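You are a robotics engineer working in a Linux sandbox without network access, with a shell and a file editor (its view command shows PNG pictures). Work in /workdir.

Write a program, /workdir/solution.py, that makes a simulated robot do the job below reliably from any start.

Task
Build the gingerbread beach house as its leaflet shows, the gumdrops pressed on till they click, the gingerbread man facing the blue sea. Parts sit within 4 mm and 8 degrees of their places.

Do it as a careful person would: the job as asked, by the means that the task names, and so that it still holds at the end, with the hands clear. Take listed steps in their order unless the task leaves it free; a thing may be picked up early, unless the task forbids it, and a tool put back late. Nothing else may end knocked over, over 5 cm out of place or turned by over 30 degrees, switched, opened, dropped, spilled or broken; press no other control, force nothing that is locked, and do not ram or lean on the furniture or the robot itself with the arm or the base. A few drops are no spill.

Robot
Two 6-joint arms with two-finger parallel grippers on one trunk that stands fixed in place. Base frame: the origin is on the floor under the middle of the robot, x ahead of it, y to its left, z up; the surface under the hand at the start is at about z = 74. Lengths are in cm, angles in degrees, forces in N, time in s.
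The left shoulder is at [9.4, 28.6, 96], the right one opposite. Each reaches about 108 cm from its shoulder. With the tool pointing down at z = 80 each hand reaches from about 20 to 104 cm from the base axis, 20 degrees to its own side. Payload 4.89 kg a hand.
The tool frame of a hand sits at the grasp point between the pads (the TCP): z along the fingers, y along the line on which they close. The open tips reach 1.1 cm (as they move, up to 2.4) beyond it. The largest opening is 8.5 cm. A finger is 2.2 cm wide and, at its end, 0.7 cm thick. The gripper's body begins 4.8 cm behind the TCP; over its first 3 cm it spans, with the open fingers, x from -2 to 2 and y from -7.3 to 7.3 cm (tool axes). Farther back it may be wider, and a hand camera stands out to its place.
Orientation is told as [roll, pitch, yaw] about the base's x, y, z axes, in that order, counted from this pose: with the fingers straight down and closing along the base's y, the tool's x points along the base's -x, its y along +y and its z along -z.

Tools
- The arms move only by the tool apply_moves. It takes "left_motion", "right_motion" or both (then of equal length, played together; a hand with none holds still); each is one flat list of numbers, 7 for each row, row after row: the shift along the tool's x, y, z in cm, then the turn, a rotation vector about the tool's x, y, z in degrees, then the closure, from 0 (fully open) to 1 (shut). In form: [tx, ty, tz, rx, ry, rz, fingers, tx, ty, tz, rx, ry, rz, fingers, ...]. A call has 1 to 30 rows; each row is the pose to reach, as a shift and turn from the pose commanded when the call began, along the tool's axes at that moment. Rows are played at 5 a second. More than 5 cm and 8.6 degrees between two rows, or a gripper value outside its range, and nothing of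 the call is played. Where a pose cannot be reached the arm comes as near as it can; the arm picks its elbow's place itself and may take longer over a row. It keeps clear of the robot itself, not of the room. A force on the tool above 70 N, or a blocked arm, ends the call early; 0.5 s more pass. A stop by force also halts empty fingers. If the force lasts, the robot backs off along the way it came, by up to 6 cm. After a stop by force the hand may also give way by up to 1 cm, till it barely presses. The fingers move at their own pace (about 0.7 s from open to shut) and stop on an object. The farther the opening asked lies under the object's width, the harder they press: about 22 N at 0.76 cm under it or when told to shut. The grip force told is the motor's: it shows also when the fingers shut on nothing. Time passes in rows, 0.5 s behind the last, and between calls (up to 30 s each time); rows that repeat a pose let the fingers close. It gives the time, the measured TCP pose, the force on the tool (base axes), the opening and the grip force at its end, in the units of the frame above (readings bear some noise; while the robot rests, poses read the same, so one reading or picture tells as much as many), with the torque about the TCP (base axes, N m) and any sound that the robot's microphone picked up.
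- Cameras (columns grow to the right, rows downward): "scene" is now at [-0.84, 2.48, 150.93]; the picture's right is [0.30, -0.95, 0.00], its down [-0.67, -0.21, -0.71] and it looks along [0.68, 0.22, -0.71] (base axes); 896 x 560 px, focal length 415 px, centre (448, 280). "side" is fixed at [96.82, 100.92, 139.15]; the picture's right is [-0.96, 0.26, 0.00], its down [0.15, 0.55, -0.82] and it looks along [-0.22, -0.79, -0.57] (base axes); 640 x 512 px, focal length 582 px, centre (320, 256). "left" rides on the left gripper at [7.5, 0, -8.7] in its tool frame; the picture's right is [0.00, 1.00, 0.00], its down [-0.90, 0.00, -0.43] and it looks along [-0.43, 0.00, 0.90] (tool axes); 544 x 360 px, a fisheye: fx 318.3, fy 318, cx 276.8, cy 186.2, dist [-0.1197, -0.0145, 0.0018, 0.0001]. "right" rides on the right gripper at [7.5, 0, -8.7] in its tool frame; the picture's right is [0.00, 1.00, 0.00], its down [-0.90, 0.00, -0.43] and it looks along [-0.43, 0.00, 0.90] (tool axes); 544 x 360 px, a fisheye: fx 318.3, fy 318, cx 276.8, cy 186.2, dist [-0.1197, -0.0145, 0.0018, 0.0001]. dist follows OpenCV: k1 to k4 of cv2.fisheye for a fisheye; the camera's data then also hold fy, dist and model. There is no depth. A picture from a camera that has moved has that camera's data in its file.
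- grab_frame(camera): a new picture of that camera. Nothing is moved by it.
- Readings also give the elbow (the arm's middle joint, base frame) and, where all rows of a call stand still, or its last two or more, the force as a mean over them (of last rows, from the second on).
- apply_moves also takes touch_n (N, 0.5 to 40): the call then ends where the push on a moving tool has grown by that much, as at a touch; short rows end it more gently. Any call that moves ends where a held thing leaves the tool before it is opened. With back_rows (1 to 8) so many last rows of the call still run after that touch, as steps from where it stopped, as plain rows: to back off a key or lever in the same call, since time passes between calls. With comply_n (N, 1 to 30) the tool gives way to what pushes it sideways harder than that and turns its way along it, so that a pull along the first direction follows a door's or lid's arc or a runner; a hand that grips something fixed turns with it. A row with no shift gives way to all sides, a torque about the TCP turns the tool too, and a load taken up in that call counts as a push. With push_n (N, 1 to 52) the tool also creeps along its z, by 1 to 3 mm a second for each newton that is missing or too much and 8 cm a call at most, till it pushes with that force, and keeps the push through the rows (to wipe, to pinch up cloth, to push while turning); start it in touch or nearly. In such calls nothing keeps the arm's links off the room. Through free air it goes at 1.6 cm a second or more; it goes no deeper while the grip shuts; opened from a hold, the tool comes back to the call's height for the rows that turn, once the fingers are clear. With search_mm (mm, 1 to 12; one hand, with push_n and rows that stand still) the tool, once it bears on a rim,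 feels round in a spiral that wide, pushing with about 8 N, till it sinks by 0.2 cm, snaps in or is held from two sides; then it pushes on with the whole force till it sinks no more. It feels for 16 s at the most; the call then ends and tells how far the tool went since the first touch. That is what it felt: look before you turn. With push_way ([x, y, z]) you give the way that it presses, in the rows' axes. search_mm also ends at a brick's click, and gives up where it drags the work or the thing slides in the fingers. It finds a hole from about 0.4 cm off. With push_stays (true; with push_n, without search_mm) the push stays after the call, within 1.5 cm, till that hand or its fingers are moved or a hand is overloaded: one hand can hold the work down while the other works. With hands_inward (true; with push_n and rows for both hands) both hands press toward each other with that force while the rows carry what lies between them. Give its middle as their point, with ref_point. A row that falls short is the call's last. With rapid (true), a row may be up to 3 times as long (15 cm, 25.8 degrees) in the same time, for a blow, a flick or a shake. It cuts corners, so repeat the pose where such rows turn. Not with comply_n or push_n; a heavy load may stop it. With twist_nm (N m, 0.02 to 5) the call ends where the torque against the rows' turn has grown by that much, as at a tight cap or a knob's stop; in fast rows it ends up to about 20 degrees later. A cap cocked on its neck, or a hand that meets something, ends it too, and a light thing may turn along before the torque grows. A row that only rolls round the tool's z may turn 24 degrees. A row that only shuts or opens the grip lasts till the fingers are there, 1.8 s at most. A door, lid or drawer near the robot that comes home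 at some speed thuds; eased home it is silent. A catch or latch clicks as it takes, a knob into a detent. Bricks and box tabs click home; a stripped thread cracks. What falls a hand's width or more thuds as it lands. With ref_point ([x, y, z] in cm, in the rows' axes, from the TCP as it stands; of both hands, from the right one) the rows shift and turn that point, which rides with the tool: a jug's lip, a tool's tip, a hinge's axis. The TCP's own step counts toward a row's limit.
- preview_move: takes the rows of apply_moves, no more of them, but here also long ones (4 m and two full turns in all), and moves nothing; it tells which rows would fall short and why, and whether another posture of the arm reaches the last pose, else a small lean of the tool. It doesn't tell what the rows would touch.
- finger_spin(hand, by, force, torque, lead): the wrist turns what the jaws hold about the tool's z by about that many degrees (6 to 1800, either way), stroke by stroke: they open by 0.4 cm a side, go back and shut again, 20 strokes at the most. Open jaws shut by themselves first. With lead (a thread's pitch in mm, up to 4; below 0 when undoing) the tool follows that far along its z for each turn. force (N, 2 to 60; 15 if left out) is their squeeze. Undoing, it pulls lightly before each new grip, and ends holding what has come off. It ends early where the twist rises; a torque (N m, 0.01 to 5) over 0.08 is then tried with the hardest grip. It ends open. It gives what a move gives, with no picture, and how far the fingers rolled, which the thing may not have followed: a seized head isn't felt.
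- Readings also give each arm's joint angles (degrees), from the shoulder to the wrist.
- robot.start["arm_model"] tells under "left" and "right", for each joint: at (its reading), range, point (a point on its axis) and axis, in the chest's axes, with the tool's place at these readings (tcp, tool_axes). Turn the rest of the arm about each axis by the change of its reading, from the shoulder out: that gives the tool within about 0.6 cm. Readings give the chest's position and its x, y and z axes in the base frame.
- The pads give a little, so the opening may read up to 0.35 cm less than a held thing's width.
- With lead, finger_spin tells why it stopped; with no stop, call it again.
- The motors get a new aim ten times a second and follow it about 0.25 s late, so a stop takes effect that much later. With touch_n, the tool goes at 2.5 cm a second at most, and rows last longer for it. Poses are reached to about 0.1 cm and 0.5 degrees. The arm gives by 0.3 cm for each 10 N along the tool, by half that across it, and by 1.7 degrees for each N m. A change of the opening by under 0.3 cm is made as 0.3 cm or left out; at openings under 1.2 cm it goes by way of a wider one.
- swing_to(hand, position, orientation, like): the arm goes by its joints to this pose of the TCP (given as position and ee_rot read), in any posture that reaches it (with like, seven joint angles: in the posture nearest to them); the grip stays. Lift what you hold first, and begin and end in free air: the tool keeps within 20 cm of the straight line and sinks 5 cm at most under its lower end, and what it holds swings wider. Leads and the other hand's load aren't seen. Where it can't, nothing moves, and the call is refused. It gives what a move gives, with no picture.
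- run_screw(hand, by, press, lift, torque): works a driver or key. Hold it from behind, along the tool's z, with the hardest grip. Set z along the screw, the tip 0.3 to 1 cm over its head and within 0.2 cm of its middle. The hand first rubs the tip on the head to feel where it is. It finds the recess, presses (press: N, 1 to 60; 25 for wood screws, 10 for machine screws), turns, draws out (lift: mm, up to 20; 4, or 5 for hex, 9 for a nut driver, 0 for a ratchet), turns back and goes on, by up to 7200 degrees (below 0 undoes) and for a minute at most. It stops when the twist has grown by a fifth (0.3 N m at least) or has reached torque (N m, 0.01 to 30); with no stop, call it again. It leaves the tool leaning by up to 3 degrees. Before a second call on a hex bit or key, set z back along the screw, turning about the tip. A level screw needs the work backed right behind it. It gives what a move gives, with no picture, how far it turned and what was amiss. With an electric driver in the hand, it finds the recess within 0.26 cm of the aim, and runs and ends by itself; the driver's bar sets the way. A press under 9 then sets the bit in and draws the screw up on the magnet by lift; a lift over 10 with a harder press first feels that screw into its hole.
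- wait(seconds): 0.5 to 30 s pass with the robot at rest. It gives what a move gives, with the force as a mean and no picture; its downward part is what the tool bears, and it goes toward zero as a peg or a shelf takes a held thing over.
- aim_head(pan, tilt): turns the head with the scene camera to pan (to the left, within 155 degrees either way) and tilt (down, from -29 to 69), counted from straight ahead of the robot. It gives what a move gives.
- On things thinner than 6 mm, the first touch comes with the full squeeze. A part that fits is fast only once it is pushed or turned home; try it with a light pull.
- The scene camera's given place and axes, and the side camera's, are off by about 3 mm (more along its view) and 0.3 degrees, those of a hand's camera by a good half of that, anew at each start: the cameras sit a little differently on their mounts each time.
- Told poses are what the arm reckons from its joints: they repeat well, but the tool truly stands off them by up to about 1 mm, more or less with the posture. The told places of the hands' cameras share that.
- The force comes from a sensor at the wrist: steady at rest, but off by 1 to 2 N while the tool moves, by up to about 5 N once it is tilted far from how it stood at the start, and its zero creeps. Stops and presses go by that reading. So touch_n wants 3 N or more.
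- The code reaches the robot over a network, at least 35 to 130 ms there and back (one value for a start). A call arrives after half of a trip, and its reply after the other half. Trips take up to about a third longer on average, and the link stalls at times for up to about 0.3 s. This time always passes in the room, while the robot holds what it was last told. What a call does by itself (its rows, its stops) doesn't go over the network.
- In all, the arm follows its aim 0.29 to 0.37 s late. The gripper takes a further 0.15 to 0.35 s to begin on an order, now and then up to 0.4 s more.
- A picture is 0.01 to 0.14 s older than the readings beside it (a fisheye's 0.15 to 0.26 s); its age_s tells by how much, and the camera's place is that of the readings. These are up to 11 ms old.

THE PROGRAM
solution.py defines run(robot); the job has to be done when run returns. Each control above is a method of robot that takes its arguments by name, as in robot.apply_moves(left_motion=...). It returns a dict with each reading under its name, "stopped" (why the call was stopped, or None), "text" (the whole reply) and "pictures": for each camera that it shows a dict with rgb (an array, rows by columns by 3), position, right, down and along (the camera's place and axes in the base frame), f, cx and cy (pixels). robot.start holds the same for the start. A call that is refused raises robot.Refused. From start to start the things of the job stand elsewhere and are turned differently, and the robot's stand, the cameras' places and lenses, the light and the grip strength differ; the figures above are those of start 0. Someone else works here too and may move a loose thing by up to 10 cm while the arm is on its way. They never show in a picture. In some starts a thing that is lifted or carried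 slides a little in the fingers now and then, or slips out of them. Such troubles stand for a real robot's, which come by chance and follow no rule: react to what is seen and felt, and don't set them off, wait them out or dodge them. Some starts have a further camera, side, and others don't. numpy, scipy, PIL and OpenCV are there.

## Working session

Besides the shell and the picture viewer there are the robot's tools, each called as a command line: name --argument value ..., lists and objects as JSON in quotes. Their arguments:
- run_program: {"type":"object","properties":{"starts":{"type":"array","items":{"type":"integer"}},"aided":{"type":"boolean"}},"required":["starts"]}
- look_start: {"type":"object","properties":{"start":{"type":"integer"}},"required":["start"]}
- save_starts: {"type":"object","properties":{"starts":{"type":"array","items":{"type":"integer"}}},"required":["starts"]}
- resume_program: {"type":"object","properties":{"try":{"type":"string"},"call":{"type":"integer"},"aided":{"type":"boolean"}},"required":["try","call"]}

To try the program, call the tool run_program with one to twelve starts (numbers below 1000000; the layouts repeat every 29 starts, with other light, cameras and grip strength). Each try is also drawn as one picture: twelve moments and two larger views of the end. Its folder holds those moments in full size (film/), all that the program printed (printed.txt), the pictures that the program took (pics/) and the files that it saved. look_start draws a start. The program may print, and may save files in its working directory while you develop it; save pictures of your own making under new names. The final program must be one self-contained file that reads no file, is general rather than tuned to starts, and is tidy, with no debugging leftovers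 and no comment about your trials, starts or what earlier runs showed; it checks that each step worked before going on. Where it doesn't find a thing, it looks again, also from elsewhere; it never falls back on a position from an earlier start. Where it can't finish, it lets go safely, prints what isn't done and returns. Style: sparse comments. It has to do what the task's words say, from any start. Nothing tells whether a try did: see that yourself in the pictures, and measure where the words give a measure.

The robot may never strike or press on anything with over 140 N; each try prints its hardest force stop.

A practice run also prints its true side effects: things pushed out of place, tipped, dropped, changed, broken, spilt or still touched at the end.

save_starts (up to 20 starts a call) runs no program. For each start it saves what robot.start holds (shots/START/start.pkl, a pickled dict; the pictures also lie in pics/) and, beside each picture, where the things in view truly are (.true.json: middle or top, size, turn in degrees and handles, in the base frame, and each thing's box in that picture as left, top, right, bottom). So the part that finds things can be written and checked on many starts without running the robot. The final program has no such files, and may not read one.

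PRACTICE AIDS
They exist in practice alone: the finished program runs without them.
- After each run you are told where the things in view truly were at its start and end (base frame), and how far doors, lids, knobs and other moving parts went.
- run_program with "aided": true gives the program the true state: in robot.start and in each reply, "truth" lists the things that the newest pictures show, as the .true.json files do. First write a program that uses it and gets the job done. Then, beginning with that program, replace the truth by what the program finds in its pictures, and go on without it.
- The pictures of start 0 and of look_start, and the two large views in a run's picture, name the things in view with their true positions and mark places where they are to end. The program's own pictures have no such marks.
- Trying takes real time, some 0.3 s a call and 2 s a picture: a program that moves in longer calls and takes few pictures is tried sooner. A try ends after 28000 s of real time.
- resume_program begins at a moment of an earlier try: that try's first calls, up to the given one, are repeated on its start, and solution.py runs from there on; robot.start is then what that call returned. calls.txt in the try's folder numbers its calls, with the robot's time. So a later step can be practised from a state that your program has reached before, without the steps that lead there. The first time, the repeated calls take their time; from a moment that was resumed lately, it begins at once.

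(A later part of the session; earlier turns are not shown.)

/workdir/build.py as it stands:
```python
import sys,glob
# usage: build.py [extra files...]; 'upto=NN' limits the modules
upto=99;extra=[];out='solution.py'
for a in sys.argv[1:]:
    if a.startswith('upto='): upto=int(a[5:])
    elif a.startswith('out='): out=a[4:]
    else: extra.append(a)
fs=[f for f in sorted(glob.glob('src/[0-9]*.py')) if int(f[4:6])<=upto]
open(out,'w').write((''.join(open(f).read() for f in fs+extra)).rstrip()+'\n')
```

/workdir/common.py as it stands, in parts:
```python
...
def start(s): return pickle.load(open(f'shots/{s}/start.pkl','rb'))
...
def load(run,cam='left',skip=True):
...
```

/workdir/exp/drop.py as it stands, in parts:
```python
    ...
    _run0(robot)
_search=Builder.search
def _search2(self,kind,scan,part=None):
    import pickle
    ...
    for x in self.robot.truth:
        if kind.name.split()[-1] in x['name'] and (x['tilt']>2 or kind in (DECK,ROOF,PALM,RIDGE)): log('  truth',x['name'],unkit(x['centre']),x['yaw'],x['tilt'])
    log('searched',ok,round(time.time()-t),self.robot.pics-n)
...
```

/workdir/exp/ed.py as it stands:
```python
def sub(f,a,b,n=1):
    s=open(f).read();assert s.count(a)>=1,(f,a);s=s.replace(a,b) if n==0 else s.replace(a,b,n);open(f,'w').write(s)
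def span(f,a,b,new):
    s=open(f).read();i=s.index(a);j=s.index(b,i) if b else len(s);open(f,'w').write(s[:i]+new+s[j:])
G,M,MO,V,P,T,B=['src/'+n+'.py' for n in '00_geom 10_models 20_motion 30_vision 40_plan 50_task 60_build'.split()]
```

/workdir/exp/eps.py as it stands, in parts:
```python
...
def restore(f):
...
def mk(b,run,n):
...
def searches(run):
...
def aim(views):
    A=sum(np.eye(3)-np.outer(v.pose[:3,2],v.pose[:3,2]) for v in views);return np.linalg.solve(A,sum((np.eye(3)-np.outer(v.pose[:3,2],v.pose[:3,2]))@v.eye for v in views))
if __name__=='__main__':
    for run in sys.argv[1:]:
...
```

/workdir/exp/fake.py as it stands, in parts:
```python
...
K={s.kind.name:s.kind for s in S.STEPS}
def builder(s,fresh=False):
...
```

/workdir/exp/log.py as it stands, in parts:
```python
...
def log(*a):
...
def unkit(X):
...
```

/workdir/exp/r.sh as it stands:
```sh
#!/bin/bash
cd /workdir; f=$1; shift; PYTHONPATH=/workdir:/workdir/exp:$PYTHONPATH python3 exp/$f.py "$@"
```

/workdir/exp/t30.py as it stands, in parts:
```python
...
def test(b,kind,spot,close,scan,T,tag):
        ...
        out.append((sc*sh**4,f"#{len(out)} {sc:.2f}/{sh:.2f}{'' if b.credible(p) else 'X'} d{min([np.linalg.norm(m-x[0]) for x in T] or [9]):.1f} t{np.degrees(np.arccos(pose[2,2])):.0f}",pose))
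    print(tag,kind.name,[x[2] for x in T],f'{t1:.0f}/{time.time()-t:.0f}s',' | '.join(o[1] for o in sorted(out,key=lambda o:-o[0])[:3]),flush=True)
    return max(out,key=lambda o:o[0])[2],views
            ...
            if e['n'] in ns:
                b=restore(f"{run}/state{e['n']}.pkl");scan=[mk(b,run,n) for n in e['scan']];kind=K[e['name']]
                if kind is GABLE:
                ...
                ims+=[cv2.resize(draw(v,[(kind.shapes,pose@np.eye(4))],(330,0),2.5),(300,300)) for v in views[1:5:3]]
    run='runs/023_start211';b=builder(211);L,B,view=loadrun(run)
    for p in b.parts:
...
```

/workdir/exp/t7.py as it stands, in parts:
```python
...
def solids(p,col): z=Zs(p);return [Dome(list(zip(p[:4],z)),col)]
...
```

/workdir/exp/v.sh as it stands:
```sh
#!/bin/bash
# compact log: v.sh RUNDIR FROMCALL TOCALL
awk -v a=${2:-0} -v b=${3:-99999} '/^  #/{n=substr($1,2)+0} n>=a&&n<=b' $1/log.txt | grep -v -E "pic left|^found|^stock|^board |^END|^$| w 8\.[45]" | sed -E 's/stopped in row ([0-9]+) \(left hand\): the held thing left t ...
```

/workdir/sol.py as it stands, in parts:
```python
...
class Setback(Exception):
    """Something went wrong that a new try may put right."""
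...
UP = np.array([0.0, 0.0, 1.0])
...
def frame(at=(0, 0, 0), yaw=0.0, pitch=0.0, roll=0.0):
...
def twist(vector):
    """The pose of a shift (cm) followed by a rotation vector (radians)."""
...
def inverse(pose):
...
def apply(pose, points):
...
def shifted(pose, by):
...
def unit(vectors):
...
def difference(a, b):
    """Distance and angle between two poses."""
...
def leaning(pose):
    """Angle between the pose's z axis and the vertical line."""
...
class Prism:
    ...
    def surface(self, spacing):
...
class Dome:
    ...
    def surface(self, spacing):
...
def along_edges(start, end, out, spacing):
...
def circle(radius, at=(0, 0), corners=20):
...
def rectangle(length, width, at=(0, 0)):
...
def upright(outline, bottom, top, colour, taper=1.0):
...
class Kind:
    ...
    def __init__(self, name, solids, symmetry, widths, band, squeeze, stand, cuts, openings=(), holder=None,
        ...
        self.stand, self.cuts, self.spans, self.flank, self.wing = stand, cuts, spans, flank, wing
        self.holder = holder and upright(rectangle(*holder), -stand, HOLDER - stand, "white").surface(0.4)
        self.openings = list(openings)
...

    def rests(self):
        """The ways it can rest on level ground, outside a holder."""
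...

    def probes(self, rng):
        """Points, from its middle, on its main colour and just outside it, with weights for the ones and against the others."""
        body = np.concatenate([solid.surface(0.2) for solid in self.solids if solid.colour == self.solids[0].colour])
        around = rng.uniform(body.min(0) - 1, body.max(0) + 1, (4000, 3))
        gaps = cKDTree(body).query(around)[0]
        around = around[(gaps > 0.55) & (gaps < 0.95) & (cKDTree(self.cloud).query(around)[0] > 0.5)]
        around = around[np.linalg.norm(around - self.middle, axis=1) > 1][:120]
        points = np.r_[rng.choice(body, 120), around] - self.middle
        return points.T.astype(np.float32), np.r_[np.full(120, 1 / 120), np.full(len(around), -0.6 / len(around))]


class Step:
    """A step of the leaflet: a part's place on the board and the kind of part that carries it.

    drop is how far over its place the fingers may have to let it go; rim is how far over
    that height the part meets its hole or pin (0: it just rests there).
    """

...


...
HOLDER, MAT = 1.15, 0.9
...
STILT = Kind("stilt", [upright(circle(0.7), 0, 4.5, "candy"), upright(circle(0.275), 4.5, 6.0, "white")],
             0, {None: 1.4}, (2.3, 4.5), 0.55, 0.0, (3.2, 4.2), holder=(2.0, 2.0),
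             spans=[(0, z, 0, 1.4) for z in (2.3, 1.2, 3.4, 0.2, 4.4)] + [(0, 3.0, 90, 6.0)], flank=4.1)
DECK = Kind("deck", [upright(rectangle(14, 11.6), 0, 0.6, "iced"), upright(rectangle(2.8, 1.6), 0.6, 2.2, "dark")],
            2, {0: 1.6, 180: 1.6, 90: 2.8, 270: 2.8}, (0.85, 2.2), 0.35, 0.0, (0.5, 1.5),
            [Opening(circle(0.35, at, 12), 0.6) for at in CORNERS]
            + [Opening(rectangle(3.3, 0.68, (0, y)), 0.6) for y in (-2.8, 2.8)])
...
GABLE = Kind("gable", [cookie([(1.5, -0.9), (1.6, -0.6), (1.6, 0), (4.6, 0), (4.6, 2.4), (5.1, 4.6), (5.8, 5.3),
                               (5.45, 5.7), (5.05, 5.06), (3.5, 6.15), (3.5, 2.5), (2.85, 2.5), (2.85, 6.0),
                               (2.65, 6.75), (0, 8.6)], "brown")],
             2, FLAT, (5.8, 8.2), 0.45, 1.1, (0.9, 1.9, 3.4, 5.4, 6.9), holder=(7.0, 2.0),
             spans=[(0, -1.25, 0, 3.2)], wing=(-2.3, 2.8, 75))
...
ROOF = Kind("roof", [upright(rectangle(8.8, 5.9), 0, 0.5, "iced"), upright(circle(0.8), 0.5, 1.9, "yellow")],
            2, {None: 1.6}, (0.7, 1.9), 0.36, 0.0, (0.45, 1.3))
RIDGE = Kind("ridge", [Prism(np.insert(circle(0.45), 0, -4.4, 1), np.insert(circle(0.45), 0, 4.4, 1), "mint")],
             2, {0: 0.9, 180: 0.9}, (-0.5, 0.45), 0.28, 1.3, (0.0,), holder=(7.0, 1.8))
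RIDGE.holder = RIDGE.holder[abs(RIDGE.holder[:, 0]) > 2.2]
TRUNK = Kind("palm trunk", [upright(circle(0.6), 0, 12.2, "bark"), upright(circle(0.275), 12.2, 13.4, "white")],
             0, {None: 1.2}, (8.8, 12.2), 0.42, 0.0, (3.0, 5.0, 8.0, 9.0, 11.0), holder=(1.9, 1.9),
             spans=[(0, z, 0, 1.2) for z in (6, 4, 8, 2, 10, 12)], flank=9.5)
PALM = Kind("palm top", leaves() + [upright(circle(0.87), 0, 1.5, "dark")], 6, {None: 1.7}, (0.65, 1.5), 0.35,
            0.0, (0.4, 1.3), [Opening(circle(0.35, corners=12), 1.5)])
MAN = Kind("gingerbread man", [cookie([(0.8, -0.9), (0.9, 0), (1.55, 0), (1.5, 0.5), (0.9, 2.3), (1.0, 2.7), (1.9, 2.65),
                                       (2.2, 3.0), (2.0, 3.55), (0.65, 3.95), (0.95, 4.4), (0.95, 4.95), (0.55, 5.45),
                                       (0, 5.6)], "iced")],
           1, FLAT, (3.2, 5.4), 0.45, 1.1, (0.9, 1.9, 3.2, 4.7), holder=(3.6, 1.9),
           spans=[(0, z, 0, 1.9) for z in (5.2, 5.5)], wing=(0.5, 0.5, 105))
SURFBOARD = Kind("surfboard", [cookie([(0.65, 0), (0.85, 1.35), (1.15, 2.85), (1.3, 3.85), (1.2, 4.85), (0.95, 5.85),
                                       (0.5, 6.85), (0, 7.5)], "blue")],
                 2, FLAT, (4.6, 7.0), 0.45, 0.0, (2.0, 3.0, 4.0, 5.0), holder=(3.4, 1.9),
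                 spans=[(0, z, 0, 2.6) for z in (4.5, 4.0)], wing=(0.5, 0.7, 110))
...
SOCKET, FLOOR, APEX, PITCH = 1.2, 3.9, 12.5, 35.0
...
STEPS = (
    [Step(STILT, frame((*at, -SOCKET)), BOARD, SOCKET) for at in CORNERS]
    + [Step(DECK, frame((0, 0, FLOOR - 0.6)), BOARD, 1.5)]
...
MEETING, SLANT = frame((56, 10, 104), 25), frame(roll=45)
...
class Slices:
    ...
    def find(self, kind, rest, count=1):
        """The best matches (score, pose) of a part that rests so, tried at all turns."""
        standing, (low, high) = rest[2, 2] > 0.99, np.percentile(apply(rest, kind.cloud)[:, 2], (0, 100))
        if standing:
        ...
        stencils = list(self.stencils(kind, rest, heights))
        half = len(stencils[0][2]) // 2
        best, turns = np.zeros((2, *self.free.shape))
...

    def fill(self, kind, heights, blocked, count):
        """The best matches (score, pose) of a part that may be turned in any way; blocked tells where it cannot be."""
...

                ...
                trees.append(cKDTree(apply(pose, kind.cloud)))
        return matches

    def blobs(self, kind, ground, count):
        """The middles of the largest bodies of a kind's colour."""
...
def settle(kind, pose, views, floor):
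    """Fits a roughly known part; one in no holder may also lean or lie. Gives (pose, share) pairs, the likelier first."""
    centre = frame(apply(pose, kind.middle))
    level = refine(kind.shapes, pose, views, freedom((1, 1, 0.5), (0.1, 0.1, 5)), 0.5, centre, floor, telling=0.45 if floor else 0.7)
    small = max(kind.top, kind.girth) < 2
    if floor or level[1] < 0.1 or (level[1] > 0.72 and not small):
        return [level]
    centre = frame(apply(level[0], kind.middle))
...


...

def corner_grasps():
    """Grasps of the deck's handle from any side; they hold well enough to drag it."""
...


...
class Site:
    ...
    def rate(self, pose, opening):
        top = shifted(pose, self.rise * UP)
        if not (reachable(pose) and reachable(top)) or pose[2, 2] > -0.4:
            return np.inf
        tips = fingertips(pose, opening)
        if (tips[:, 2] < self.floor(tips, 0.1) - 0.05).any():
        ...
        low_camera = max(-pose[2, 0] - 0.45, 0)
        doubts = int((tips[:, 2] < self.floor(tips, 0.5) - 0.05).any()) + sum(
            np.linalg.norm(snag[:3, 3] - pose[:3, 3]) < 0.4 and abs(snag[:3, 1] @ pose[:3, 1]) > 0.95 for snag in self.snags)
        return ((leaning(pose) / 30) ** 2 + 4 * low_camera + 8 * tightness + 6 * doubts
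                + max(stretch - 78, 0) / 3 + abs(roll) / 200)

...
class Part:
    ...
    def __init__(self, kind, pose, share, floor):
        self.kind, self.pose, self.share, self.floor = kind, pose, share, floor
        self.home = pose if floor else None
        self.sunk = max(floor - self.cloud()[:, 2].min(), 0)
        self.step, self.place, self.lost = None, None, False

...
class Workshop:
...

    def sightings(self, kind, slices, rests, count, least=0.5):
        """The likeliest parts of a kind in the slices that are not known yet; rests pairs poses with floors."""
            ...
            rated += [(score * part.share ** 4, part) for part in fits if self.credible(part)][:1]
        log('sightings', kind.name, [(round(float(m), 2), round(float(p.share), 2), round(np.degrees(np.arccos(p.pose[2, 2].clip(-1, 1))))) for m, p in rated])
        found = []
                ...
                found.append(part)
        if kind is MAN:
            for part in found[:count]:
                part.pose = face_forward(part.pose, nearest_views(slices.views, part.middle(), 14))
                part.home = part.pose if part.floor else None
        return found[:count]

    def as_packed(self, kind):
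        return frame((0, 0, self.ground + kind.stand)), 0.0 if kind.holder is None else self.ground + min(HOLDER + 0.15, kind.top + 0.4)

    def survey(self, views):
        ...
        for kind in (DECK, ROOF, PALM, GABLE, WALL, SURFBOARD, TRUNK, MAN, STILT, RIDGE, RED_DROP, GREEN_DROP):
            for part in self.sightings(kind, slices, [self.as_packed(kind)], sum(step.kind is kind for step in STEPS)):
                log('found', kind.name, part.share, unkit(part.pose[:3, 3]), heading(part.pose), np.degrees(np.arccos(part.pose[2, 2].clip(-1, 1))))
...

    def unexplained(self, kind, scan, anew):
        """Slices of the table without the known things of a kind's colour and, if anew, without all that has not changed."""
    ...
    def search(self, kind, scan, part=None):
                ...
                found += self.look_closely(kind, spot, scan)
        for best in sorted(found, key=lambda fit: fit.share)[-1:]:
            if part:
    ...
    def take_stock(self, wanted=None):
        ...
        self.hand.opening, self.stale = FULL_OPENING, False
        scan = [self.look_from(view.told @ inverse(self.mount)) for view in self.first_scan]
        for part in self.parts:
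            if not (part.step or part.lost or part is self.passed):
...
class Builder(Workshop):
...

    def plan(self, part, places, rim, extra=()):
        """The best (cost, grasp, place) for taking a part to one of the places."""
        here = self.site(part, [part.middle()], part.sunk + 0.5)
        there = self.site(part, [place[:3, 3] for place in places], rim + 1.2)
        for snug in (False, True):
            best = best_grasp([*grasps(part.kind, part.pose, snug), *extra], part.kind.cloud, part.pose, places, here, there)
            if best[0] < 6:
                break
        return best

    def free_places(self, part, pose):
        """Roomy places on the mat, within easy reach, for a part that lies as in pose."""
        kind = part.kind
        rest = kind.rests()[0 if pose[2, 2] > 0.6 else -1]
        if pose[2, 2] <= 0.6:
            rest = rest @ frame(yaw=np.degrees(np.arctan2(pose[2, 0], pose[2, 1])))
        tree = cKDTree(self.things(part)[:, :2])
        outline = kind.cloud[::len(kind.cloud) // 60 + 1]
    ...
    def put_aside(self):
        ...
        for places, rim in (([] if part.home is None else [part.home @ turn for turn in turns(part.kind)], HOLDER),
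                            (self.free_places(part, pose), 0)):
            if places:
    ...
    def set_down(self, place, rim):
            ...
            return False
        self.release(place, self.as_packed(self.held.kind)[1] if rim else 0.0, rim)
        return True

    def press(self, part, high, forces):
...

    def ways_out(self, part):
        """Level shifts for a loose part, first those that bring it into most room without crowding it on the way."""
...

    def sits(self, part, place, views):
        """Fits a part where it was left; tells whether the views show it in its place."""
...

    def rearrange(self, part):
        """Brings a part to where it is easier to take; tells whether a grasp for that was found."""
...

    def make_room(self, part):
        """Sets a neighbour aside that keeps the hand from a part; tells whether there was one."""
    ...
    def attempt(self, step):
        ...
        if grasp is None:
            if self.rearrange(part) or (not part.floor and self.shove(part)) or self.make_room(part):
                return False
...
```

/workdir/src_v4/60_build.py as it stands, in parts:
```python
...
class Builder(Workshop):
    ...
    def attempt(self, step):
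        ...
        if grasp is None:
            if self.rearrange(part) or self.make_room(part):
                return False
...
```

View /workdir/o.png

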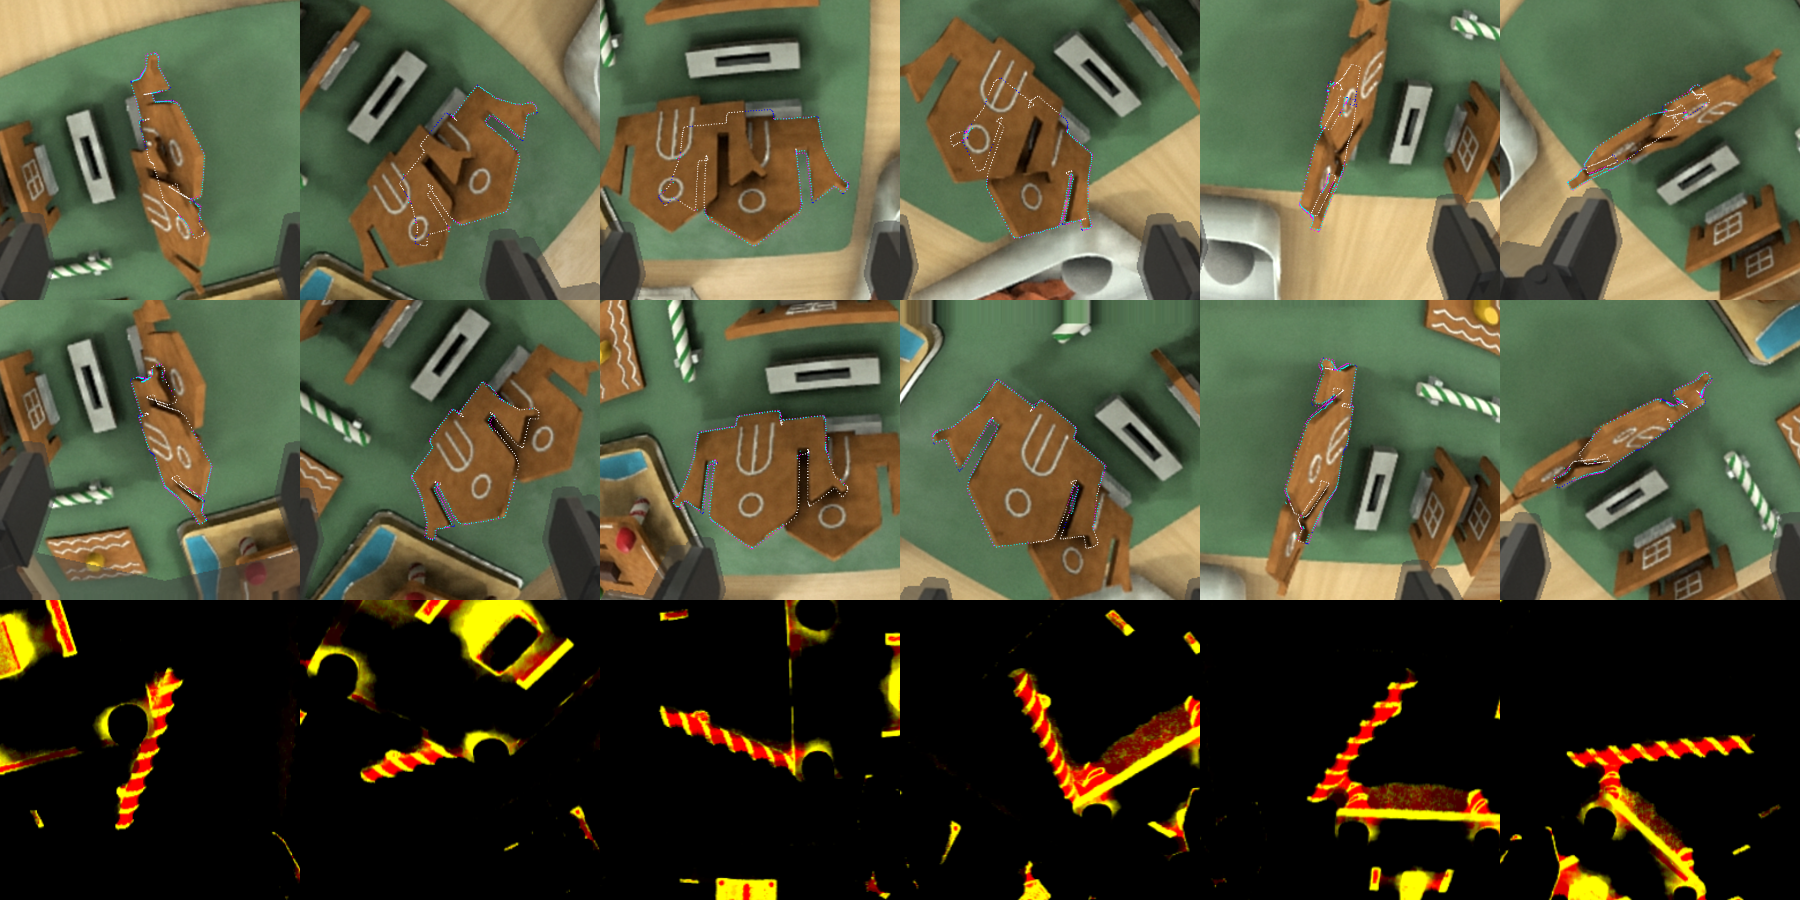

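```bash
cd /workdir && PYTHONPATH=exp python3 - <<'E'
from ed import *
span(M,'    def probes(self, rng):','class Step:','''    def probes(self, rng):
        """Points, from its middle, just inside and just outside the walls of its main colour, with their weights."""
        walls = [along_edges(ring, np.roll(ring, -1, 0), solid.sides, 0.2)
                 for solid in self.solids if solid.colour == self.solids[0].colour for ring in np.linspace(*solid.rings, 20)[3:-3]]
        points, _, out = (np.concatenate(column) for column in zip(*walls))
        chosen = rng.choice(len(points), 130)
        probes = np.concatenate([points[chosen] + by * out[chosen] for by in (-0.25, 0.4)]) - self.middle
        return probes.T.astype(np.float32), np.repeat([1.0, -0.6], 130) / 130

    def reversed(self, pose):
        """The pose in which its first solid fills the same space the other way up."""
        centre = frame(self.solids[0].rings[:, :, 2].mean() * UP)
        return pose @ centre @ frame(roll=180) @ inverse(centre)


''')
sub(V,'''        return matches

    def blobs''','''        return matches + [(score, kind.reversed(pose)) for score, pose in matches[:4] if not kind.wing]

    def blobs''')
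E
python3 build.py out=sol.py; exp/r.sh t30
```

```text
197/68 gable [20.0, 32.0] 2/6s #0 0.75/0.74 d0.1 t32 | #1 0.64/0.68 d0.1 t19 | #2 0.59/0.68 d0.1 t19
197/143 palm trunk [90.0] 2/3s #2 0.80/0.59 d0.0 t90 | #1 0.79/0.49 d0.7 t90 | #3 0.79/0.48 d1.1 t90
197/198 palm trunk [90.0] 2/3s #0 0.62/0.73 d0.0 t90 | #3 0.61/0.73 d0.0 t90 | #2 0.62/0.63 d1.2 t90
197/400 gingerbread man [125.0] 2/2s #0 0.70/0.85 d0.1 t125
197/481 surfboard [91.0] 2/2s #0 0.85/0.76 d0.0 t91
198/51 deck [25.0] 2/12s #2 0.54/0.81 d0.2 t25 | #15 0.53/0.81 d0.2 t25 | #4 0.53/0.81 d0.2 t25
198/221 gable [19.0, 25.0] 2/6s #0 0.64/0.76 d0.1 t24 | #2 0.52/0.60 d0.1 t19 | #3 0.52/0.60 d0.1 t19
198/308 palm trunk [82.0] 2/5s #1 0.17/0.25X d23.2 t60 | #6 0.18/0.22X d19.8 t55 | #0 0.18/0.21X d20.3 t125
198/389 surfboard [90.0] 2/2s #0 0.85/0.80 d0.1 t90
211 gingerbread man [97] 2/2s #0 0.69/0.85 d0.1 t96
```

```bash
cd /workdir && PYTHONPATH=exp python3 - <<'E'
from ed import *
import re
# --- models
s=open(M).read()
s=s.replace('holder and upright(rectangle(*holder), -stand, HOLDER - stand, "white").surface(0.4)','None if holder is None else upright(holder, -stand, HOLDER - stand, "white").surface(0.4)')
s=s.replace('holder=(2.0, 2.0)','holder=circle(1.0)').replace('holder=(1.9, 1.9)','holder=circle(0.95)')
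s=re.sub(r'holder=\((\d)',r'holder=rectangle(\1',s)
s=s.replace('{0: 0.9, 180: 0.9}, (-0.5, 0.45)','{0: 0.9, 180: 0.9}, (-0.38, 0.45)')
open(M,'w').write(s)
sub(M,'''    def probes(self, rng):''','''    def eased(self, pose, share):
        """The pose turned by a share of the way to its nearest rest, and set on level ground at the origin."""
        up = pose[2, :3]
        goal = up * [0, 1, 0] if self.wing else up * [1, 1, 0] if self.flank and up[2] <= 0.6 else UP
        goal = pose[:3, :3] @ unit(goal + [0, 1e-4, 0])
        turned = twist(np.r_[0, 0, 0, unit(np.cross(goal, UP)) * np.arccos(min(goal[2], 1.0)) * share]) @ pose
        return shifted(turned, -np.r_[apply(turned, self.middle)[:2], apply(turned, self.cloud)[:, 2].min()])

    def probes(self, rng):''')
# --- vision
sub(V,'''    """Fits a roughly known part; one in no holder may also lean or lie. Gives (pose, share) pairs, the likelier first."""
    centre = frame(apply(pose, kind.middle))
''','''    """Fits a roughly known part; one in no holder may also lean or lie. Gives (pose, share) pairs, the likelier first."""
    centre = frame(apply(pose, kind.middle))
    if floor is None:
        pose = refine(kind.shapes, pose, views, freedom(0.5, 8), 0.5, centre, telling=0.7)[0]
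        return [refine(kind.shapes, pose, views, freedom(0.5, 8), 0.3, centre, telling=0.7)]
''')
sub(V,"small = max(kind.top, kind.girth) < 2","small = kind.size < 2")
span(V,"        standing, (low, high) = rest[2, 2] > 0.99","        half = len(stencils[0][2])","""        standing = rest[2, 2] > 0.99
        stencils = list(self.stencils(kind, rest, rest[2, 3] + np.array(kind.cuts) if standing else [apply(rest, kind.middle)[2]]))
""")
# --- plan
sub(P,'''def corner_grasps():''','''def rough_grasps(kind, pose):
    """Grasps from above across whatever a part offers as it rests; they hold well enough to carry it into the open."""
    cloud = apply(pose, np.concatenate([solid.surface(0.2) for solid in kind.solids]))
    lowest, options = cloud[:, 2].min() + 0.12, {}
    for yaw in range(0, 180, 10):
        axes = frame(cloud.mean(0) * [1, 1, 0], yaw)
        local = apply(inverse(axes), cloud)
        for x, depth in itertools.product(np.arange(local[:, 0].min(), local[:, 0].max() + 0.3, 0.5), (1.1, 2.0)):
            lane = local[abs(local[:, 0] - x) < 1.5]
            tip = max(lane[:, 2].max() - depth, lowest)
            padded = lane[(abs(lane[:, 0] - x) < 0.8) & (lane[:, 2] > tip + 0.25)]
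            if not len(padded):
                continue
            near, far = padded[:, 1].min(), padded[:, 1].max()
            first, second = (padded[abs(padded[:, 1] - y) < 0.06] for y in (near, far))
            askew = cKDTree(first[:, ::2]).query(second[:, ::2])[0].min() / max(far - near, 0.1)
            wedge = np.ptp(lane[lane[:, 2] > tip - 0.1, 1]) - (far - near)
            if 0.45 < far - near < FULL_OPENING - 0.7 and askew < 0.3 and wedge < 0.3:
                at, band = axes @ frame((x, (near + far) / 2, 0)), (tip, min(padded[:, 2].max(), tip + 1.5))
                options[yaw, x, tip] = at, band, far - near, abs(x) + 8 * askew + 6 * wedge
    return [Grasp(inverse(pose) @ at @ grasp_pose(band, width, turn, tilt), width, spare, drawback + 3 * (SPARE - spare))
            for at, band, width, drawback in options.values() for turn in (0, 180) for tilt in (0, 14, -14, 26, -26)
            for spare in (SPARE, 0.65) if width + spare < FULL_OPENING]


def corner_grasps():''')
# --- task
span(T,'    def sightings(self, kind','        log(\'sightings\'','''    def sightings(self, kind, views, matches, count, least=0.5):
        """The likeliest parts of a kind, not known yet, among matches (score, pose, floor; None for any attitude)."""
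        rated = []
        for score, pose, floor in matches:
            near = self.unblocked(nearest_views(views, apply(pose, kind.middle), 7), Part(kind, pose, 0, 0.0))
            fits = [Part(kind, *fit, floor or 0.0) for fit in settle(kind, pose, near, floor)] if len(near) >= 2 else []
            rated += [(score * part.share ** 4, part) for part in fits if self.credible(part)][:1]
''')
sub(T,"""for m, p in rated])""","""for m, p in sorted(rated, key=lambda e: -e[0])[:4]])""")
span(T,'''        if kind is MAN:
            for part in found[:count]:''','        return found[:count]','''        for part in found[:count]:
            if kind is MAN:
                part.pose = face_forward(part.pose, nearest_views(views, part.middle(), 14))
            elif kind is RIDGE:
                part.pose = part.pose @ frame(roll=np.degrees(np.arctan2(-part.pose[2, 1], part.pose[2, 2])))
            part.home = part.pose if part.floor else None
''')
sub(T,"        self.home = pose if floor else None\n","")
sub(T,"self.step, self.place, self.lost = None, None, False","self.home, self.step, self.place, self.lost = None, None, None, False")
sub(T,'''            for part in self.sightings(kind, slices, [self.as_packed(kind)], sum(step.kind is kind for step in STEPS)):''','''            count = sum(step.kind is kind for step in STEPS)
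            for part in self.sightings(kind, slices.views, slices.matches(kind, [self.as_packed(kind)], count), count):''')
sub(V,'''    def fill(self, kind, heights''','''    def matches(self, kind, rests, count):
        """The best (score, pose, floor) for count parts of a kind, with some to spare; rests pairs poses with floors."""
        matches = [(*match, floor) for rest, floor in rests for match in self.find(kind, rest, count + 3)]
        return sorted(matches, key=lambda match: -match[0])[:count + 3 + len(rests) // 2]

    def fill(self, kind, heights''')
span(T,'    def unexplained(self','        for best in sorted(found','''    def look_alikes(self, kind, scan):
        """Points of the known things that show in a kind's colour."""
        clouds = self.fixed[1:] + [part.cloud() for part in self.parts if not part.lost]
        return np.concatenate([np.zeros((1, 3))] + [cloud for cloud in clouds if 0.6 < sum(
            pick(view.map(kind.tint), view.project(cloud)).mean() for view in nearest_views(scan, cloud.mean(0), 4))])

    def resting(self, kind):
        """A kind's rests on each level that it may have come down on, and the one in its holder."""
        levels = [self.ground - MAT, self.ground, self.board[2, 3], self.board[2, 3] + FLOOR]
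        return [(shifted(rest, level * UP), 0.0) for rest in kind.rests() for level in levels] + [self.as_packed(kind)]

    def examine(self, kind, spot, views, masked):
        """The part, if any, that the views show round a spot, resting in any way; masked are the views without known things."""
        side, tree = 1.6 * kind.size + 7, cKDTree(self.things())
        slices = Slices(masked, frame(spot), side, side, 0.2 if kind.size < 9 else 0.3)
        slices.free[np.linalg.norm((slices.points - spot)[..., :2], axis=2) > 2 + kind.size / 3] = 0
        matches = slices.matches(kind, self.resting(kind), 1)
        if kind.size > 2:
            heights = np.arange(round(self.ground - 1.6, 1), spot[2] + 0.7 * kind.size + 2, slices.cell)
            blocked = lambda points: (points[..., 2] < self.floor(points, 0) - 0.2) | (tree.query(points, distance_upper_bound=0.3)[0] < 1)
            matches += [(*match, None) for match in slices.fill(kind, heights, blocked, 10)]
        return self.sightings(kind, views, matches, 1, 0.36)

    def likely_spots(self, kind, scan, alike, anew):
        """Where the scan shows a kind's colour that the look-alikes do not explain; if anew, only where that has changed."""
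        masked = [view.without(alike, 0.45) for view in scan]
        for view, before in zip(masked, self.first_scan):
            view.before = before if anew else None
        slices = self.over_mat(masked, 14, 0.3)
        slices.free[self.table.query(slices.points[..., :2])[0] > 1.5] = 0
        rated = [(part.share, part.middle()) for part in self.sightings(kind, scan, slices.matches(kind, self.resting(kind), 3), 2, 0.3)]
        for spot in slices.blobs(kind, self.ground, 5):
            if max(rated, key=lambda entry: entry[0], default=[0])[0] < 0.65:
                rated += [(part.share, part.middle()) for part in self.examine(kind, spot, scan, nearest_views(masked, spot, 9))] or [(0, spot)]
        return [spot for _, spot in sorted(rated, key=lambda entry: -entry[0])]

    def search(self, kind, scan, part=None):
        """Looks for a missing part all over the table, closely at the likeliest spots; one that is found replaces the lost one."""
        alike, found, tried = self.look_alikes(kind, scan), [], []
        for spot in self.likely_spots(kind, scan, alike, part is not None):
            if all(fit.share < 0.55 for fit in found) and all(np.linalg.norm(spot - other) > 2.5 for other in tried):
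                tried.append(spot)
                views = [self.look_at(spot, yaw, 23, tilt) for yaw, tilt in ((-150, 10), (-100, 20), (-50, 0), (0, 20), (50, 10), (100, 20))]
                views += nearest_views(scan, spot, 3)
                found += self.examine(kind, spot, views, [view.without(alike, 0.35) for view in views])
''')
sub(T,'''        scan = [self.look_from(view.told @ inverse(self.mount)) for view in self.first_scan]
''','''        log('SCAN', self.robot.pics)
        scan = [self.look_from(view.told @ inverse(self.mount)) for view in self.first_scan]
''')
# --- build
span(B,'    def ways_out(self','    def sits(self','')
span(B,'    def plan(self, part','        tree = cKDTree(self.things(part)[:, :2])','''    def plan(self, part, places, rim, extra=()):
        """The best (cost, grasp, place) for taking a part to one of the places."""
        here = self.site(part, [part.middle()], part.sunk + 0.5)
        there = self.site(part, [place[:3, 3] for place in places], rim + 1.2)
        for snug in (False, True):
            best = best_grasp([*grasps(part.kind, part.pose, snug), *extra], part.kind.cloud, part.pose, places, here, there)
            if best[0] < 6:
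                break
        return best

    def free_places(self, part, pose, share=1.0):
        """Roomy places on the mat, within easy reach, for a part that is turned from pose by a share of the way to rest."""
        kind, rest = part.kind, part.kind.eased(pose, share)
''')
span(B,'    def rearrange(self, part):','    def make_room','''    def ways_to_rearrange(self, part):
        """Yields (places, rim, further grasps), the best way first."""
        kind, lying = part.kind, lying_grasps(part.kind, part.pose)
        if lying and kind.wing:
            yield [MEETING @ SLANT @ frame(yaw=yaw) for yaw in (0, 180)], 0, lying
        if part.home is not None and difference(part.home, part.pose)[0] > 1:
            yield [part.home @ turn for turn in turns(kind) + [frame(yaw=180)]], HOLDER, []
        if not kind.wing:
            yield self.free_places(part, part.pose), 0, lying
        if not part.floor and part is not self.passed:
            rough = rough_grasps(kind, part.pose)
            for share in (1.0, 0.5, 0.0):
                yield self.free_places(part, part.pose, share), 0, rough

    def rearrange(self, part):
        """Brings a part to where it is easier to take; tells whether a grasp for that was found."""
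        for places, rim, extra in self.ways_to_rearrange(part):
            _, grasp, place = self.plan(part, places, rim, extra) if places else (0, None, None)
            if grasp is not None:
                log('\\nSTEP rearrange', part.kind.name, unkit(part.middle()), unkit(place[:3, 3]), tool_angles(part.pose @ grasp.pose), tool_angles(place @ grasp.pose), grasp.drawback, grasp.width, len(extra))
                self.fetch(part, grasp)
                if difference(place, MEETING)[0] < 1:
                    self.hand_over(place)
                elif not self.set_down(place, rim):
                    raise Setback(f"the {part.kind.name} could not be put down")
                return True
        return False

''')
sub(B,"if self.rearrange(part) or (not part.floor and self.shove(part)) or self.make_room(part):","if self.rearrange(part) or self.make_room(part):")
sub(B,'''                            (self.free_places(part, pose), 0)):''','''                            (self.free_places(part, pose), 0), (self.free_places(part, pose, 0.5), 0)):''')
sub(B,'''        self.release(place, self.as_packed(self.held.kind)[1] if rim else 0.0, rim)
''','''        self.release(place, self.as_packed(self.held.kind)[1] if rim else 0.0, rim)
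        self.stale = True
''')
E
python3 build.py out=sol.py; grep -n "STEP palm" -A12 runs/022_start197/log.txt | grep -v "pic left" | sed -n '/21.6/,+10p' | head -0; exp/v.sh runs/022_start197 | grep -A9 "^STEP palm trunk" | sed -n 22,32p | cut -c1-200
```

```text
--
STEP palm trunk 13.43 [23.43,0.67,75.54] [-29.81,32.01,0.0] [-14.87,-57.96,-0.03] 0.0
 #629 22 [28.71,11.43,84.26] F [0.4,1.3,0.8] w 3.52 0.2 
 #631 6 [20.79,9.97,82.29] F [0.6,0.8,0.2] w 3.52 0.1 
relook 0.84 0.84 0.25 [0.02,-0.01,-0.04] [-0.22,-0.23,-0.08]
 #633 3 [20.63,10.96,81.15] F [0.5,0.7,0.2] w 2.39 0.0 
 #634 8 t5 [20.58,11.09,80.54] F [0.5,0.8,0.2] w 2.39 0.1 
at grasp [-0.82,0.43,-2.84]
SETBACK the fingers did not get round the palm trunk
 #635 3 [20.57,11.09,80.54] F [0.4,0.7,0.4] w 3.61 0.1 
 #636 4 [20.85,9.98,83.91] F [0.8,0.6,-0.3] w 3.61 0.0 
```

```bash
cd /workdir && grep -E "^ *63[2-5]\b" runs/022_start197/calls.txt | cut -c1-400; exp/v.sh runs/022_start197 | grep -A7 "^STEP palm trunk" | grep -E "STEP|t5 |at grasp" | cut -c1-150; python3 - <<'E'
import pickle,glob
s=pickle.load(open(glob.glob('shots/0/start.pkl')[0],'rb'))
for j in s['arm_model']['left'].items(): print(str(j)[:900])
E
ls exp | tr '\n' ' '
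```

```text
632 1541.4 s grab_frame
633 1542.7 s apply_moves
634 1543.7 s apply_moves
635 1545.5 s apply_moves
STEP palm trunk 0.05 [28.73,2.26,74.88] [-30.44,0.0,-0.01] [-14.9,0.04,-0.02] 0.0
 #403 10 t5 [28.78,2.31,86.11] F [0.2,0.5,0.1] w 2.44 0.1 held [-11.92,53.71,7.41] y-102 t32
at grasp [0.01,0.05,0.01]
STEP palm trunk 7.45 [23.37,0.71,75.5] [-30.0,32.0,0.0] [-14.87,-57.96,-0.03] 0.0
 #535 8 t5 [20.64,10.98,80.54] F [0.4,0.8,0.3] w 2.44 0.0 
at grasp [-0.68,0.39,-2.85]
STEP palm trunk 13.43 [23.43,0.67,75.54] [-29.81,32.01,0.0] [-14.87,-57.96,-0.03] 0.0
 #634 8 t5 [20.58,11.09,80.54] F [0.5,0.8,0.2] w 2.39 0.1 
at grasp [-0.82,0.43,-2.84]
STEP palm trunk 19.43 [23.44,0.67,75.55] [-29.8,32.01,0.0] [-14.87,-57.96,-0.03] 0.0
 #733 8 t5 [20.63,11.09,80.57] F [0.8,0.8,0.6] w 2.37 0.1 
at grasp [-0.79,0.47,-2.84]
STEP palm trunk 25.43 [23.44,0.67,75.52] [-29.73,32.01,0.0] [-14.87,-57.96,-0.03] 0.0
 #832 8 t5 [20.65,11.0,80.65] F [0.5,1.3,0.7] w 2.39 0.0 
at grasp [-0.61,0.37,-2.94]
STEP palm trunk 31.43 [23.43,0.67,75.51] [-29.8,32.0,0.0] [-14.87,-57.96,-0.03] 0.0
 #944 8 t5 [20.86,10.22,77.75] F [0.7,1.3,0.8] w 2.37 0.0 
at grasp [-0.03,0.05,-0.02]
('at', [-14.28, -9.39, 0.0, 116.76, 107.3, 90.03, -14.26])
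('range', [[-170.0, 170.0], [-95.0, 112.0], [0.0, 0.0], [2.0, 164.0], [-66.0, 273.0], [-170.0, 170.0], [-175.0, 175.0]])
('point', [[6.0, 42.0, 0.0], [9.4, 28.63, 0.0], [9.4, 28.63, 0.0], [-0.55, 39.61, 41.93], [35.71, 48.84, 30.23], [38.84, 36.53, 30.23], [48.52, 39.0, 20.22]])
('axis', [[0.0, 0.0, -1.0], [-0.2466, 0.9691, 0.0], [0.0, 0.0, 0.0], [-0.2466, 0.9691, 0.0], [0.2466, -0.9691, 0.0], [0.9691, 0.2466, -0.0012], [0.0013, -0.0003, 1.0]])
('slides', [False, False, False, False, False, False, False])
('tcp', [48.5, 39.0, 6.01])
('tool_axes', [[-1.0, -0.0002, 0.0013], [-0.0002, 1.0, 0.0003], [-0.0013, 0.0003, -1.0]])
S.pkl a1.py a2.py a3.py a4.py a5.py c004.npy cal.pkl col.py drop.py drops.sh e1.py ed.py ends.py epi.py eps.py fake.py found116.pkl found117.pkl found118.pkl found119.pkl found120.pkl found121.pkl found122.pkl found123.pkl found124.pkl found125.pkl found126.pkl found127.pkl g1.py g2.py log.py off.py pick.py placed.py r.sh run1.py scan.py sh.sh slides.py state157.pkl state182.pkl state186.pkl state187.pkl state190.pkl state191.pkl state195.pkl state196.pkl state197.pkl state198.pkl state199.pkl state200.pkl state201.pkl state202.pkl state211.pkl sum.sh survey.py t1.py t10.py t11.py t12.py t13.py t14.py t15.py t16.py t17.py t18.py t19.py t2.py t20.py t21.py t22.py t23.py t24.py t25.py t26.py t3.py t30.py t31.py t32.py t4.py t5.py t6.py t7.py t8.py t9.py two.pkl v.sh 
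```

```bash
cd /workdir && sed -n 1,3p runs/022_start197/calls.txt; grep -E "#53[3-5] " runs/022_start197/log.txt | cut -c1-140; cat > solution.py <<'E'
def run(robot):
    s=robot.start
    print({k:v for k,v in s.items() if 'joint' in k or 'position' in k or 'elbow' in k or 'rot' in k})
    rows=[]
    for z in (0.5,1,1.5,2,2.5,3,3.4,3.4): rows+=[0,0,z,0,0,0,1-2.4/8.5]
    print(robot.preview_move(left_motion=rows)['text'][:700])
    print(robot.apply_moves(left_motion=rows,touch_n=5)['text'][:900])
E
```

```text
1 2.6 s apply_moves
2 4.6 s apply_moves
3 4.7 s grab_frame
  #533 pic left 198
  #534 t1250/1899 3  [20.7,10.86,81.27] F [0.5,0.7,0.3] w 2.44 0.1   
  #535 t1252/1900 8 t5 [20.64,10.98,80.54] F [0.4,0.8,0.3] w 2.44 0.0   
```

resume_program --try "022_start197" --call 534 --aided true

```text
start 197: the program ran to its end; ended at 1253 s after 2 calls; force stops 0; side effects: none; picture: runs/024_start197/film.png
truly, at the start (base frame, cm): candy stilt middle [59.9, 22.8, 77.9], turned -135.0 degrees; candy stilt middle [56.5, 19.4, 77.9], turned -135.0 degrees; candy stilt middle [53.1, 16.1, 77.9], turned -135.0 degrees; candy stilt middle [49.7, 12.7, 77.9], turned -135.0 degrees; gingerbread deck middle [107.2, 32.2, 76.0], turned -136.0 degrees; gingerbread gable middle [100.5, 44.5, 79.8], turned -135.0 degrees; gingerbread wall middle [94.0, 51.0, 77.6], turned -135.0 degrees; gingerbread roof middle [78.4, 43.6, 75.8], turned 63.0 degrees; gingerbread gable middle [97.2, 47.7, 79.8], turned -135.0 degrees; gingerbread wall middle [90.7, 54.2, 77.6], turned -135.0 degrees; gingerbread roof middle [75.4, 33.8, 75.8], turned -135.0 degrees; ridge candy middle [87.1, 45.5, 76.2], turned -135.0 degrees; palm trunk middle [61.3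, 3.0, 81.6], turned -135.0 degrees; palm top middle [68.3, -2.3, 75.6], turned 165.0 degrees; cookie surfboard middle [62.6, 15.9, 78.6], turned -135.0 degrees; gingerbread man middle [56.4, 9.8, 78.3], turned -135.0 degrees
truly, at the end (base frame, cm): candy stilt middle [83.4, 21.5, 78.3], turned -120.0 degrees; candy stilt middle [91.4, 29.6, 78.3], turned -134.0 degrees; candy stilt middle [89.7, 15.1, 78.3], turned -135.0 degrees; candy stilt middle [97.7, 23.2, 78.3], turned -121.0 degrees; gingerbread deck middle [90.5, 22.4, 80.8], turned -135.0 degrees; gingerbread gable middle [101.5, 43.4, 79.7], turned -135.0 degrees; gingerbread wall middle [94.0, 51.0, 77.6], turned -135.0 degrees; gingerbread roof middle [78.4, 43.6, 75.8], turned 63.0 degrees; gingerbread gable middle [98.7, 43.4, 79.0], turned -132.0 degrees; gingerbread wall middle [90.7, 54.2, 77.6], turned -135.0 degrees; gingerbread roof middle [75.4, 33.8, 75.8], turned -135.0 degrees; ridge candy middle [87.1, 45.5, 76.2], turned -135.0 degrees; palm trunk middle [69.7, 4.6, 75.5], turned -120.0 degrees; palm top middle [68.3, -2.3, 75.6], turned 165.0 degrees; cookie surfboard middle [62.6, 15.9, 78.6], turned -135.0 degrees; gingerbread man middle [56.4, 9.8, 78.3], turned -135.0 degrees
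{'left_position': [73.06, 2.72, 81.29], 'left_ee_rot': [0.1, 31.8, -29.6], 'left_joint angles': [21.8, 81.6, 0.0, 1.3, 51.3, 94.2, -6.7], 'left_elbow': [44.81, 25.69, 102.2], 'right_position': [40.0, -40.02, 109.99], 'right_ee_rot': [0.1, 0.0, 0.0], 'right_joint angles': [-19.9, -24.9, 0.0, 115.4, 90.4, 89.9, -19.9], 'right_elbow': [-10.59, -35.31, 134.59], "left joints allow a turn about the tool's z of": [160.0, -180.0], 'chest position': [0.0, 0.0, 96.0]}
every row is in reach
clock: 1253.0
left_position: [71.48, 3.58, 78.34]
left_ee_rot: [0.1, 31.8, -29.6]
left_force: [0.8, 0.5, 0.3]
left_wrist_torque: [-0.08, 0.06, 0.08]
left_grip_width: 2.44
left_finger_force: 0.0
left_joint angles: [21.6, 71.4, 0.0, 26.5, 66.4, 94.3, -6.8]
left_elbow: [43.2, 26.5, 109.48]
right_position: [40.0, -40.01, 110.0]
right_ee_rot: [0.1, 0.0, 0.0]
right_force: [1.0, -0.5, -0.6]
right_wrist_torque: [0.09, 0.14, -0.01]
right_grip_width: 8.51
right_finger_force: 0.1
right_joint angles: [-19.9, -24.9, 0.0, 115.4, 90.4, 89.9, -19.9]
right_elbow: [-10.59, -35.31, 134.59]
left joints allow a turn about the tool's z of: [160.0, -180.0]
chest position: [0.0, 0.0, 96.0]
chest axes: [[1.0, 0.0, 0.0], [0.0, 1.0, 0.0], [0.0, 0.0, 1.0]]
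head pan, tilt: [20.9, 44.3]
```

```bash
cd /workdir && PYTHONPATH=exp python3 - <<'E'
from ed import *
sub(P,'''        if not (reachable(pose) and reachable(top)) or pose[2, 2] > -0.4:
            return np.inf
''','''        snags = sum(np.linalg.norm(snag[:3, 3] - pose[:3, 3]) < 0.4 and abs(snag[:3, 1] @ pose[:3, 1]) > 0.95 for snag in self.snags)
        if not all(map(reachable, (pose, top, backed(pose, BACK)))) or pose[2, 2] > -0.4 or snags > 1:
            return np.inf
''')
span(P,"        doubts = int(","        return ((leaning(pose)","        doubts = snags + int((tips[:, 2] < self.floor(tips, 0.5) - 0.05).any())\n")
s=open('exp/drop.py').read();i=s.index('_search=Builder.search');open('exp/drop.py','w').write(s[:i])
t=open('exp/log.py').read()
if '_search2' not in t: open('exp/log.py','w').write(t+s[i:].replace("if kind.name.split()[-1] in x['name'] and (x['tilt']>2 or kind in (DECK,ROOF,PALM,RIDGE))","if kind.name.split()[-1] in x['name'] and (x['tilt']>2 or kind in (DECK,ROOF,PALM,RIDGE,MAN,TRUNK,SURFBOARD))"))
E
python3 build.py out=sol.py; cat > exp/t33.py <<'E'
# replay: search offline (close views = nearest recorded group), then plan the rearrangement
from eps import *
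class Done(Exception): pass
def newholders(b):
    b.fixed=b.fixed[:1]+[apply(p.home,p.kind.holder) for p in b.parts if p.home is not None]
def replay(b,run,e,first):
    kind=K[e['name']];scan=[mk(b,run,n) for n in e['scan']];G=[[mk(b,run,n) for n in g] for g in e['close']];t=time.time()
    b.first_scan=first;alike=b.look_alikes(kind,scan);spots=b.likely_spots(kind,scan,alike,True);t1=time.time()-t
    d=lambda x:min([np.linalg.norm(unkit(x)-q[0]) for q in e['T']] or [-1])
    g=min(G,key=lambda g:np.linalg.norm(aim(g)-spots[0]));views=(g if np.linalg.norm(aim(g)-spots[0])<5 else nearest_views(scan,spots[0],9)[3:])+nearest_views(scan,spots[0],3)
    F=b.examine(kind,spots[0],views,[v.without(alike,.35) for v in views])
    print(run[-3:],e['n'],kind.name,[q[2] for q in e['T']],'spots',[round(float(d(x)),1) for x in spots],f'{t1:.0f}s',[(round(float(p.share),2),round(float(d(p.middle())),1),round(leaning(p.pose))) for p in F],end=' ',flush=True)
    return F
def plan(b,p):
    t=time.time();b.parts=[q for q in b.parts if not(q.lost and q.kind is p.kind)]+[p];st=[s for s in b.open_steps() if s.kind is p.kind][0]
    c,g,_=b.plan(p,[shifted(b.frame_of(st)@st.place,st.drop*UP)@u for u in turns(p.kind)],st.rim)
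    if g: print('direct',round(c,1));return
    for i,(places,rim,extra) in enumerate(b.ways_to_rearrange(p)):
        c,g,pl=b.plan(p,places,rim,extra) if places else (0,None,None)
        if g: print('way',i,len(extra),'cost',round(c,1),'w',round(g.width,1),'drawback',round(g.drawback,1),tool_angles(p.pose@g.pose).round(),'>',tool_angles(pl@g.pose).round(),f'{time.time()-t:.0f}s');return
    print('NO WAY',f'{time.time()-t:.0f}s')
def firstscan(run):
    b=restore(sorted(glob.glob(run+'/state*.pkl'))[0]);a=builder(int(run.split('start')[1]),True)
    return [mk(b,run,n).without(a.others(None),.4) for n in range(9,29)]
if __name__=='__main__':
    run=sys.argv[1];first=firstscan(run)
    for e in searches(run):
        if len(sys.argv)<3 or e['n'] in eval(sys.argv[2]):
            b=restore(f"{run}/state{e['n']}.pkl")
            if e['name']=='gable' and run<'runs/023':
                for p in b.parts: p.lost|=p.kind is GABLE and not p.step
            F=replay(b,run,e,first)
            if F: plan(b,F[0])
            else: print()
E
(exp/r.sh t33 runs/022_start197 "(68,143,198,400,481)" > a.txt 2>&1 &  exp/r.sh t33 runs/022_start198 "(51,96,124,221,308,389)" > b.txt 2>&1; wait); cat a.txt b.txt | grep -v icing
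```

```text
197 68 gable [20.0, 32.0] spots [0.2] 71s [(0.74, 0.1, 32)] direct 7.5
197 143 palm trunk [90.0] spots [0.2, 37.4, 20.6, 23.8] 80s [(0.59, 0.0, 90)] way 0 168 cost 1.2 w 1.2 drawback 0.5 [16.  0.  0.] > [-14.  -0.   0.] 3s
197 198 palm trunk [90.0] spots [0.0] 34s [(0.73, 0.0, 90)] way 0 168 cost 0.1 w 1.2 drawback 0.0 [-30.   0.  -0.] > [-30.  -0.   0.] 4s
197 400 gingerbread man [125.0] spots [0.1, 67.3, 68.9] 39s [(0.85, 0.1, 55)] way 2 1140 cost 2.1 w 5.3 drawback 0.4 [-40.  14.  -0.] > [-39. -31.  -3.] 11s
197 481 surfboard [91.0] spots [0.0, 21.5] 13s [(0.76, 0.0, 89)] way 1 940 cost 2.4 w 7.5 drawback 1.9 [ 40. -14.  -0.] > [-20.  -4.  -1.] 2s
198 51 deck [25.0] spots [0.2] 107s [(0.81, 0.2, 25)] direct 1.0
198 96 red gumdrop [] spots [-1.0] 15s [] 
198 124 red gumdrop [] spots [-1.0] 14s [(0.65, -1.0, 90)] direct 6.5
198 221 gable [19.0, 25.0] spots [0.1] 66s [(0.76, 0.1, 24)] direct 4.6
198 308 palm trunk [82.0] spots [0.1, 43.2, 54.6, 34.4, 37.1] 79s [(0.57, 0.1, 82)] way 0 168 cost 1.1 w 1.2 drawback 0.0 [ 8. 12.  0.] > [-22.  20.  -0.] 3s
198 389 surfboard [90.0] spots [0.1, 15.3] 11s [(0.8, 0.1, 90)] way 1 900 cost 2.3 w 7.5 drawback 2.0 [40.  0.  0.] > [-20.   2.  -0.] 2s
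```

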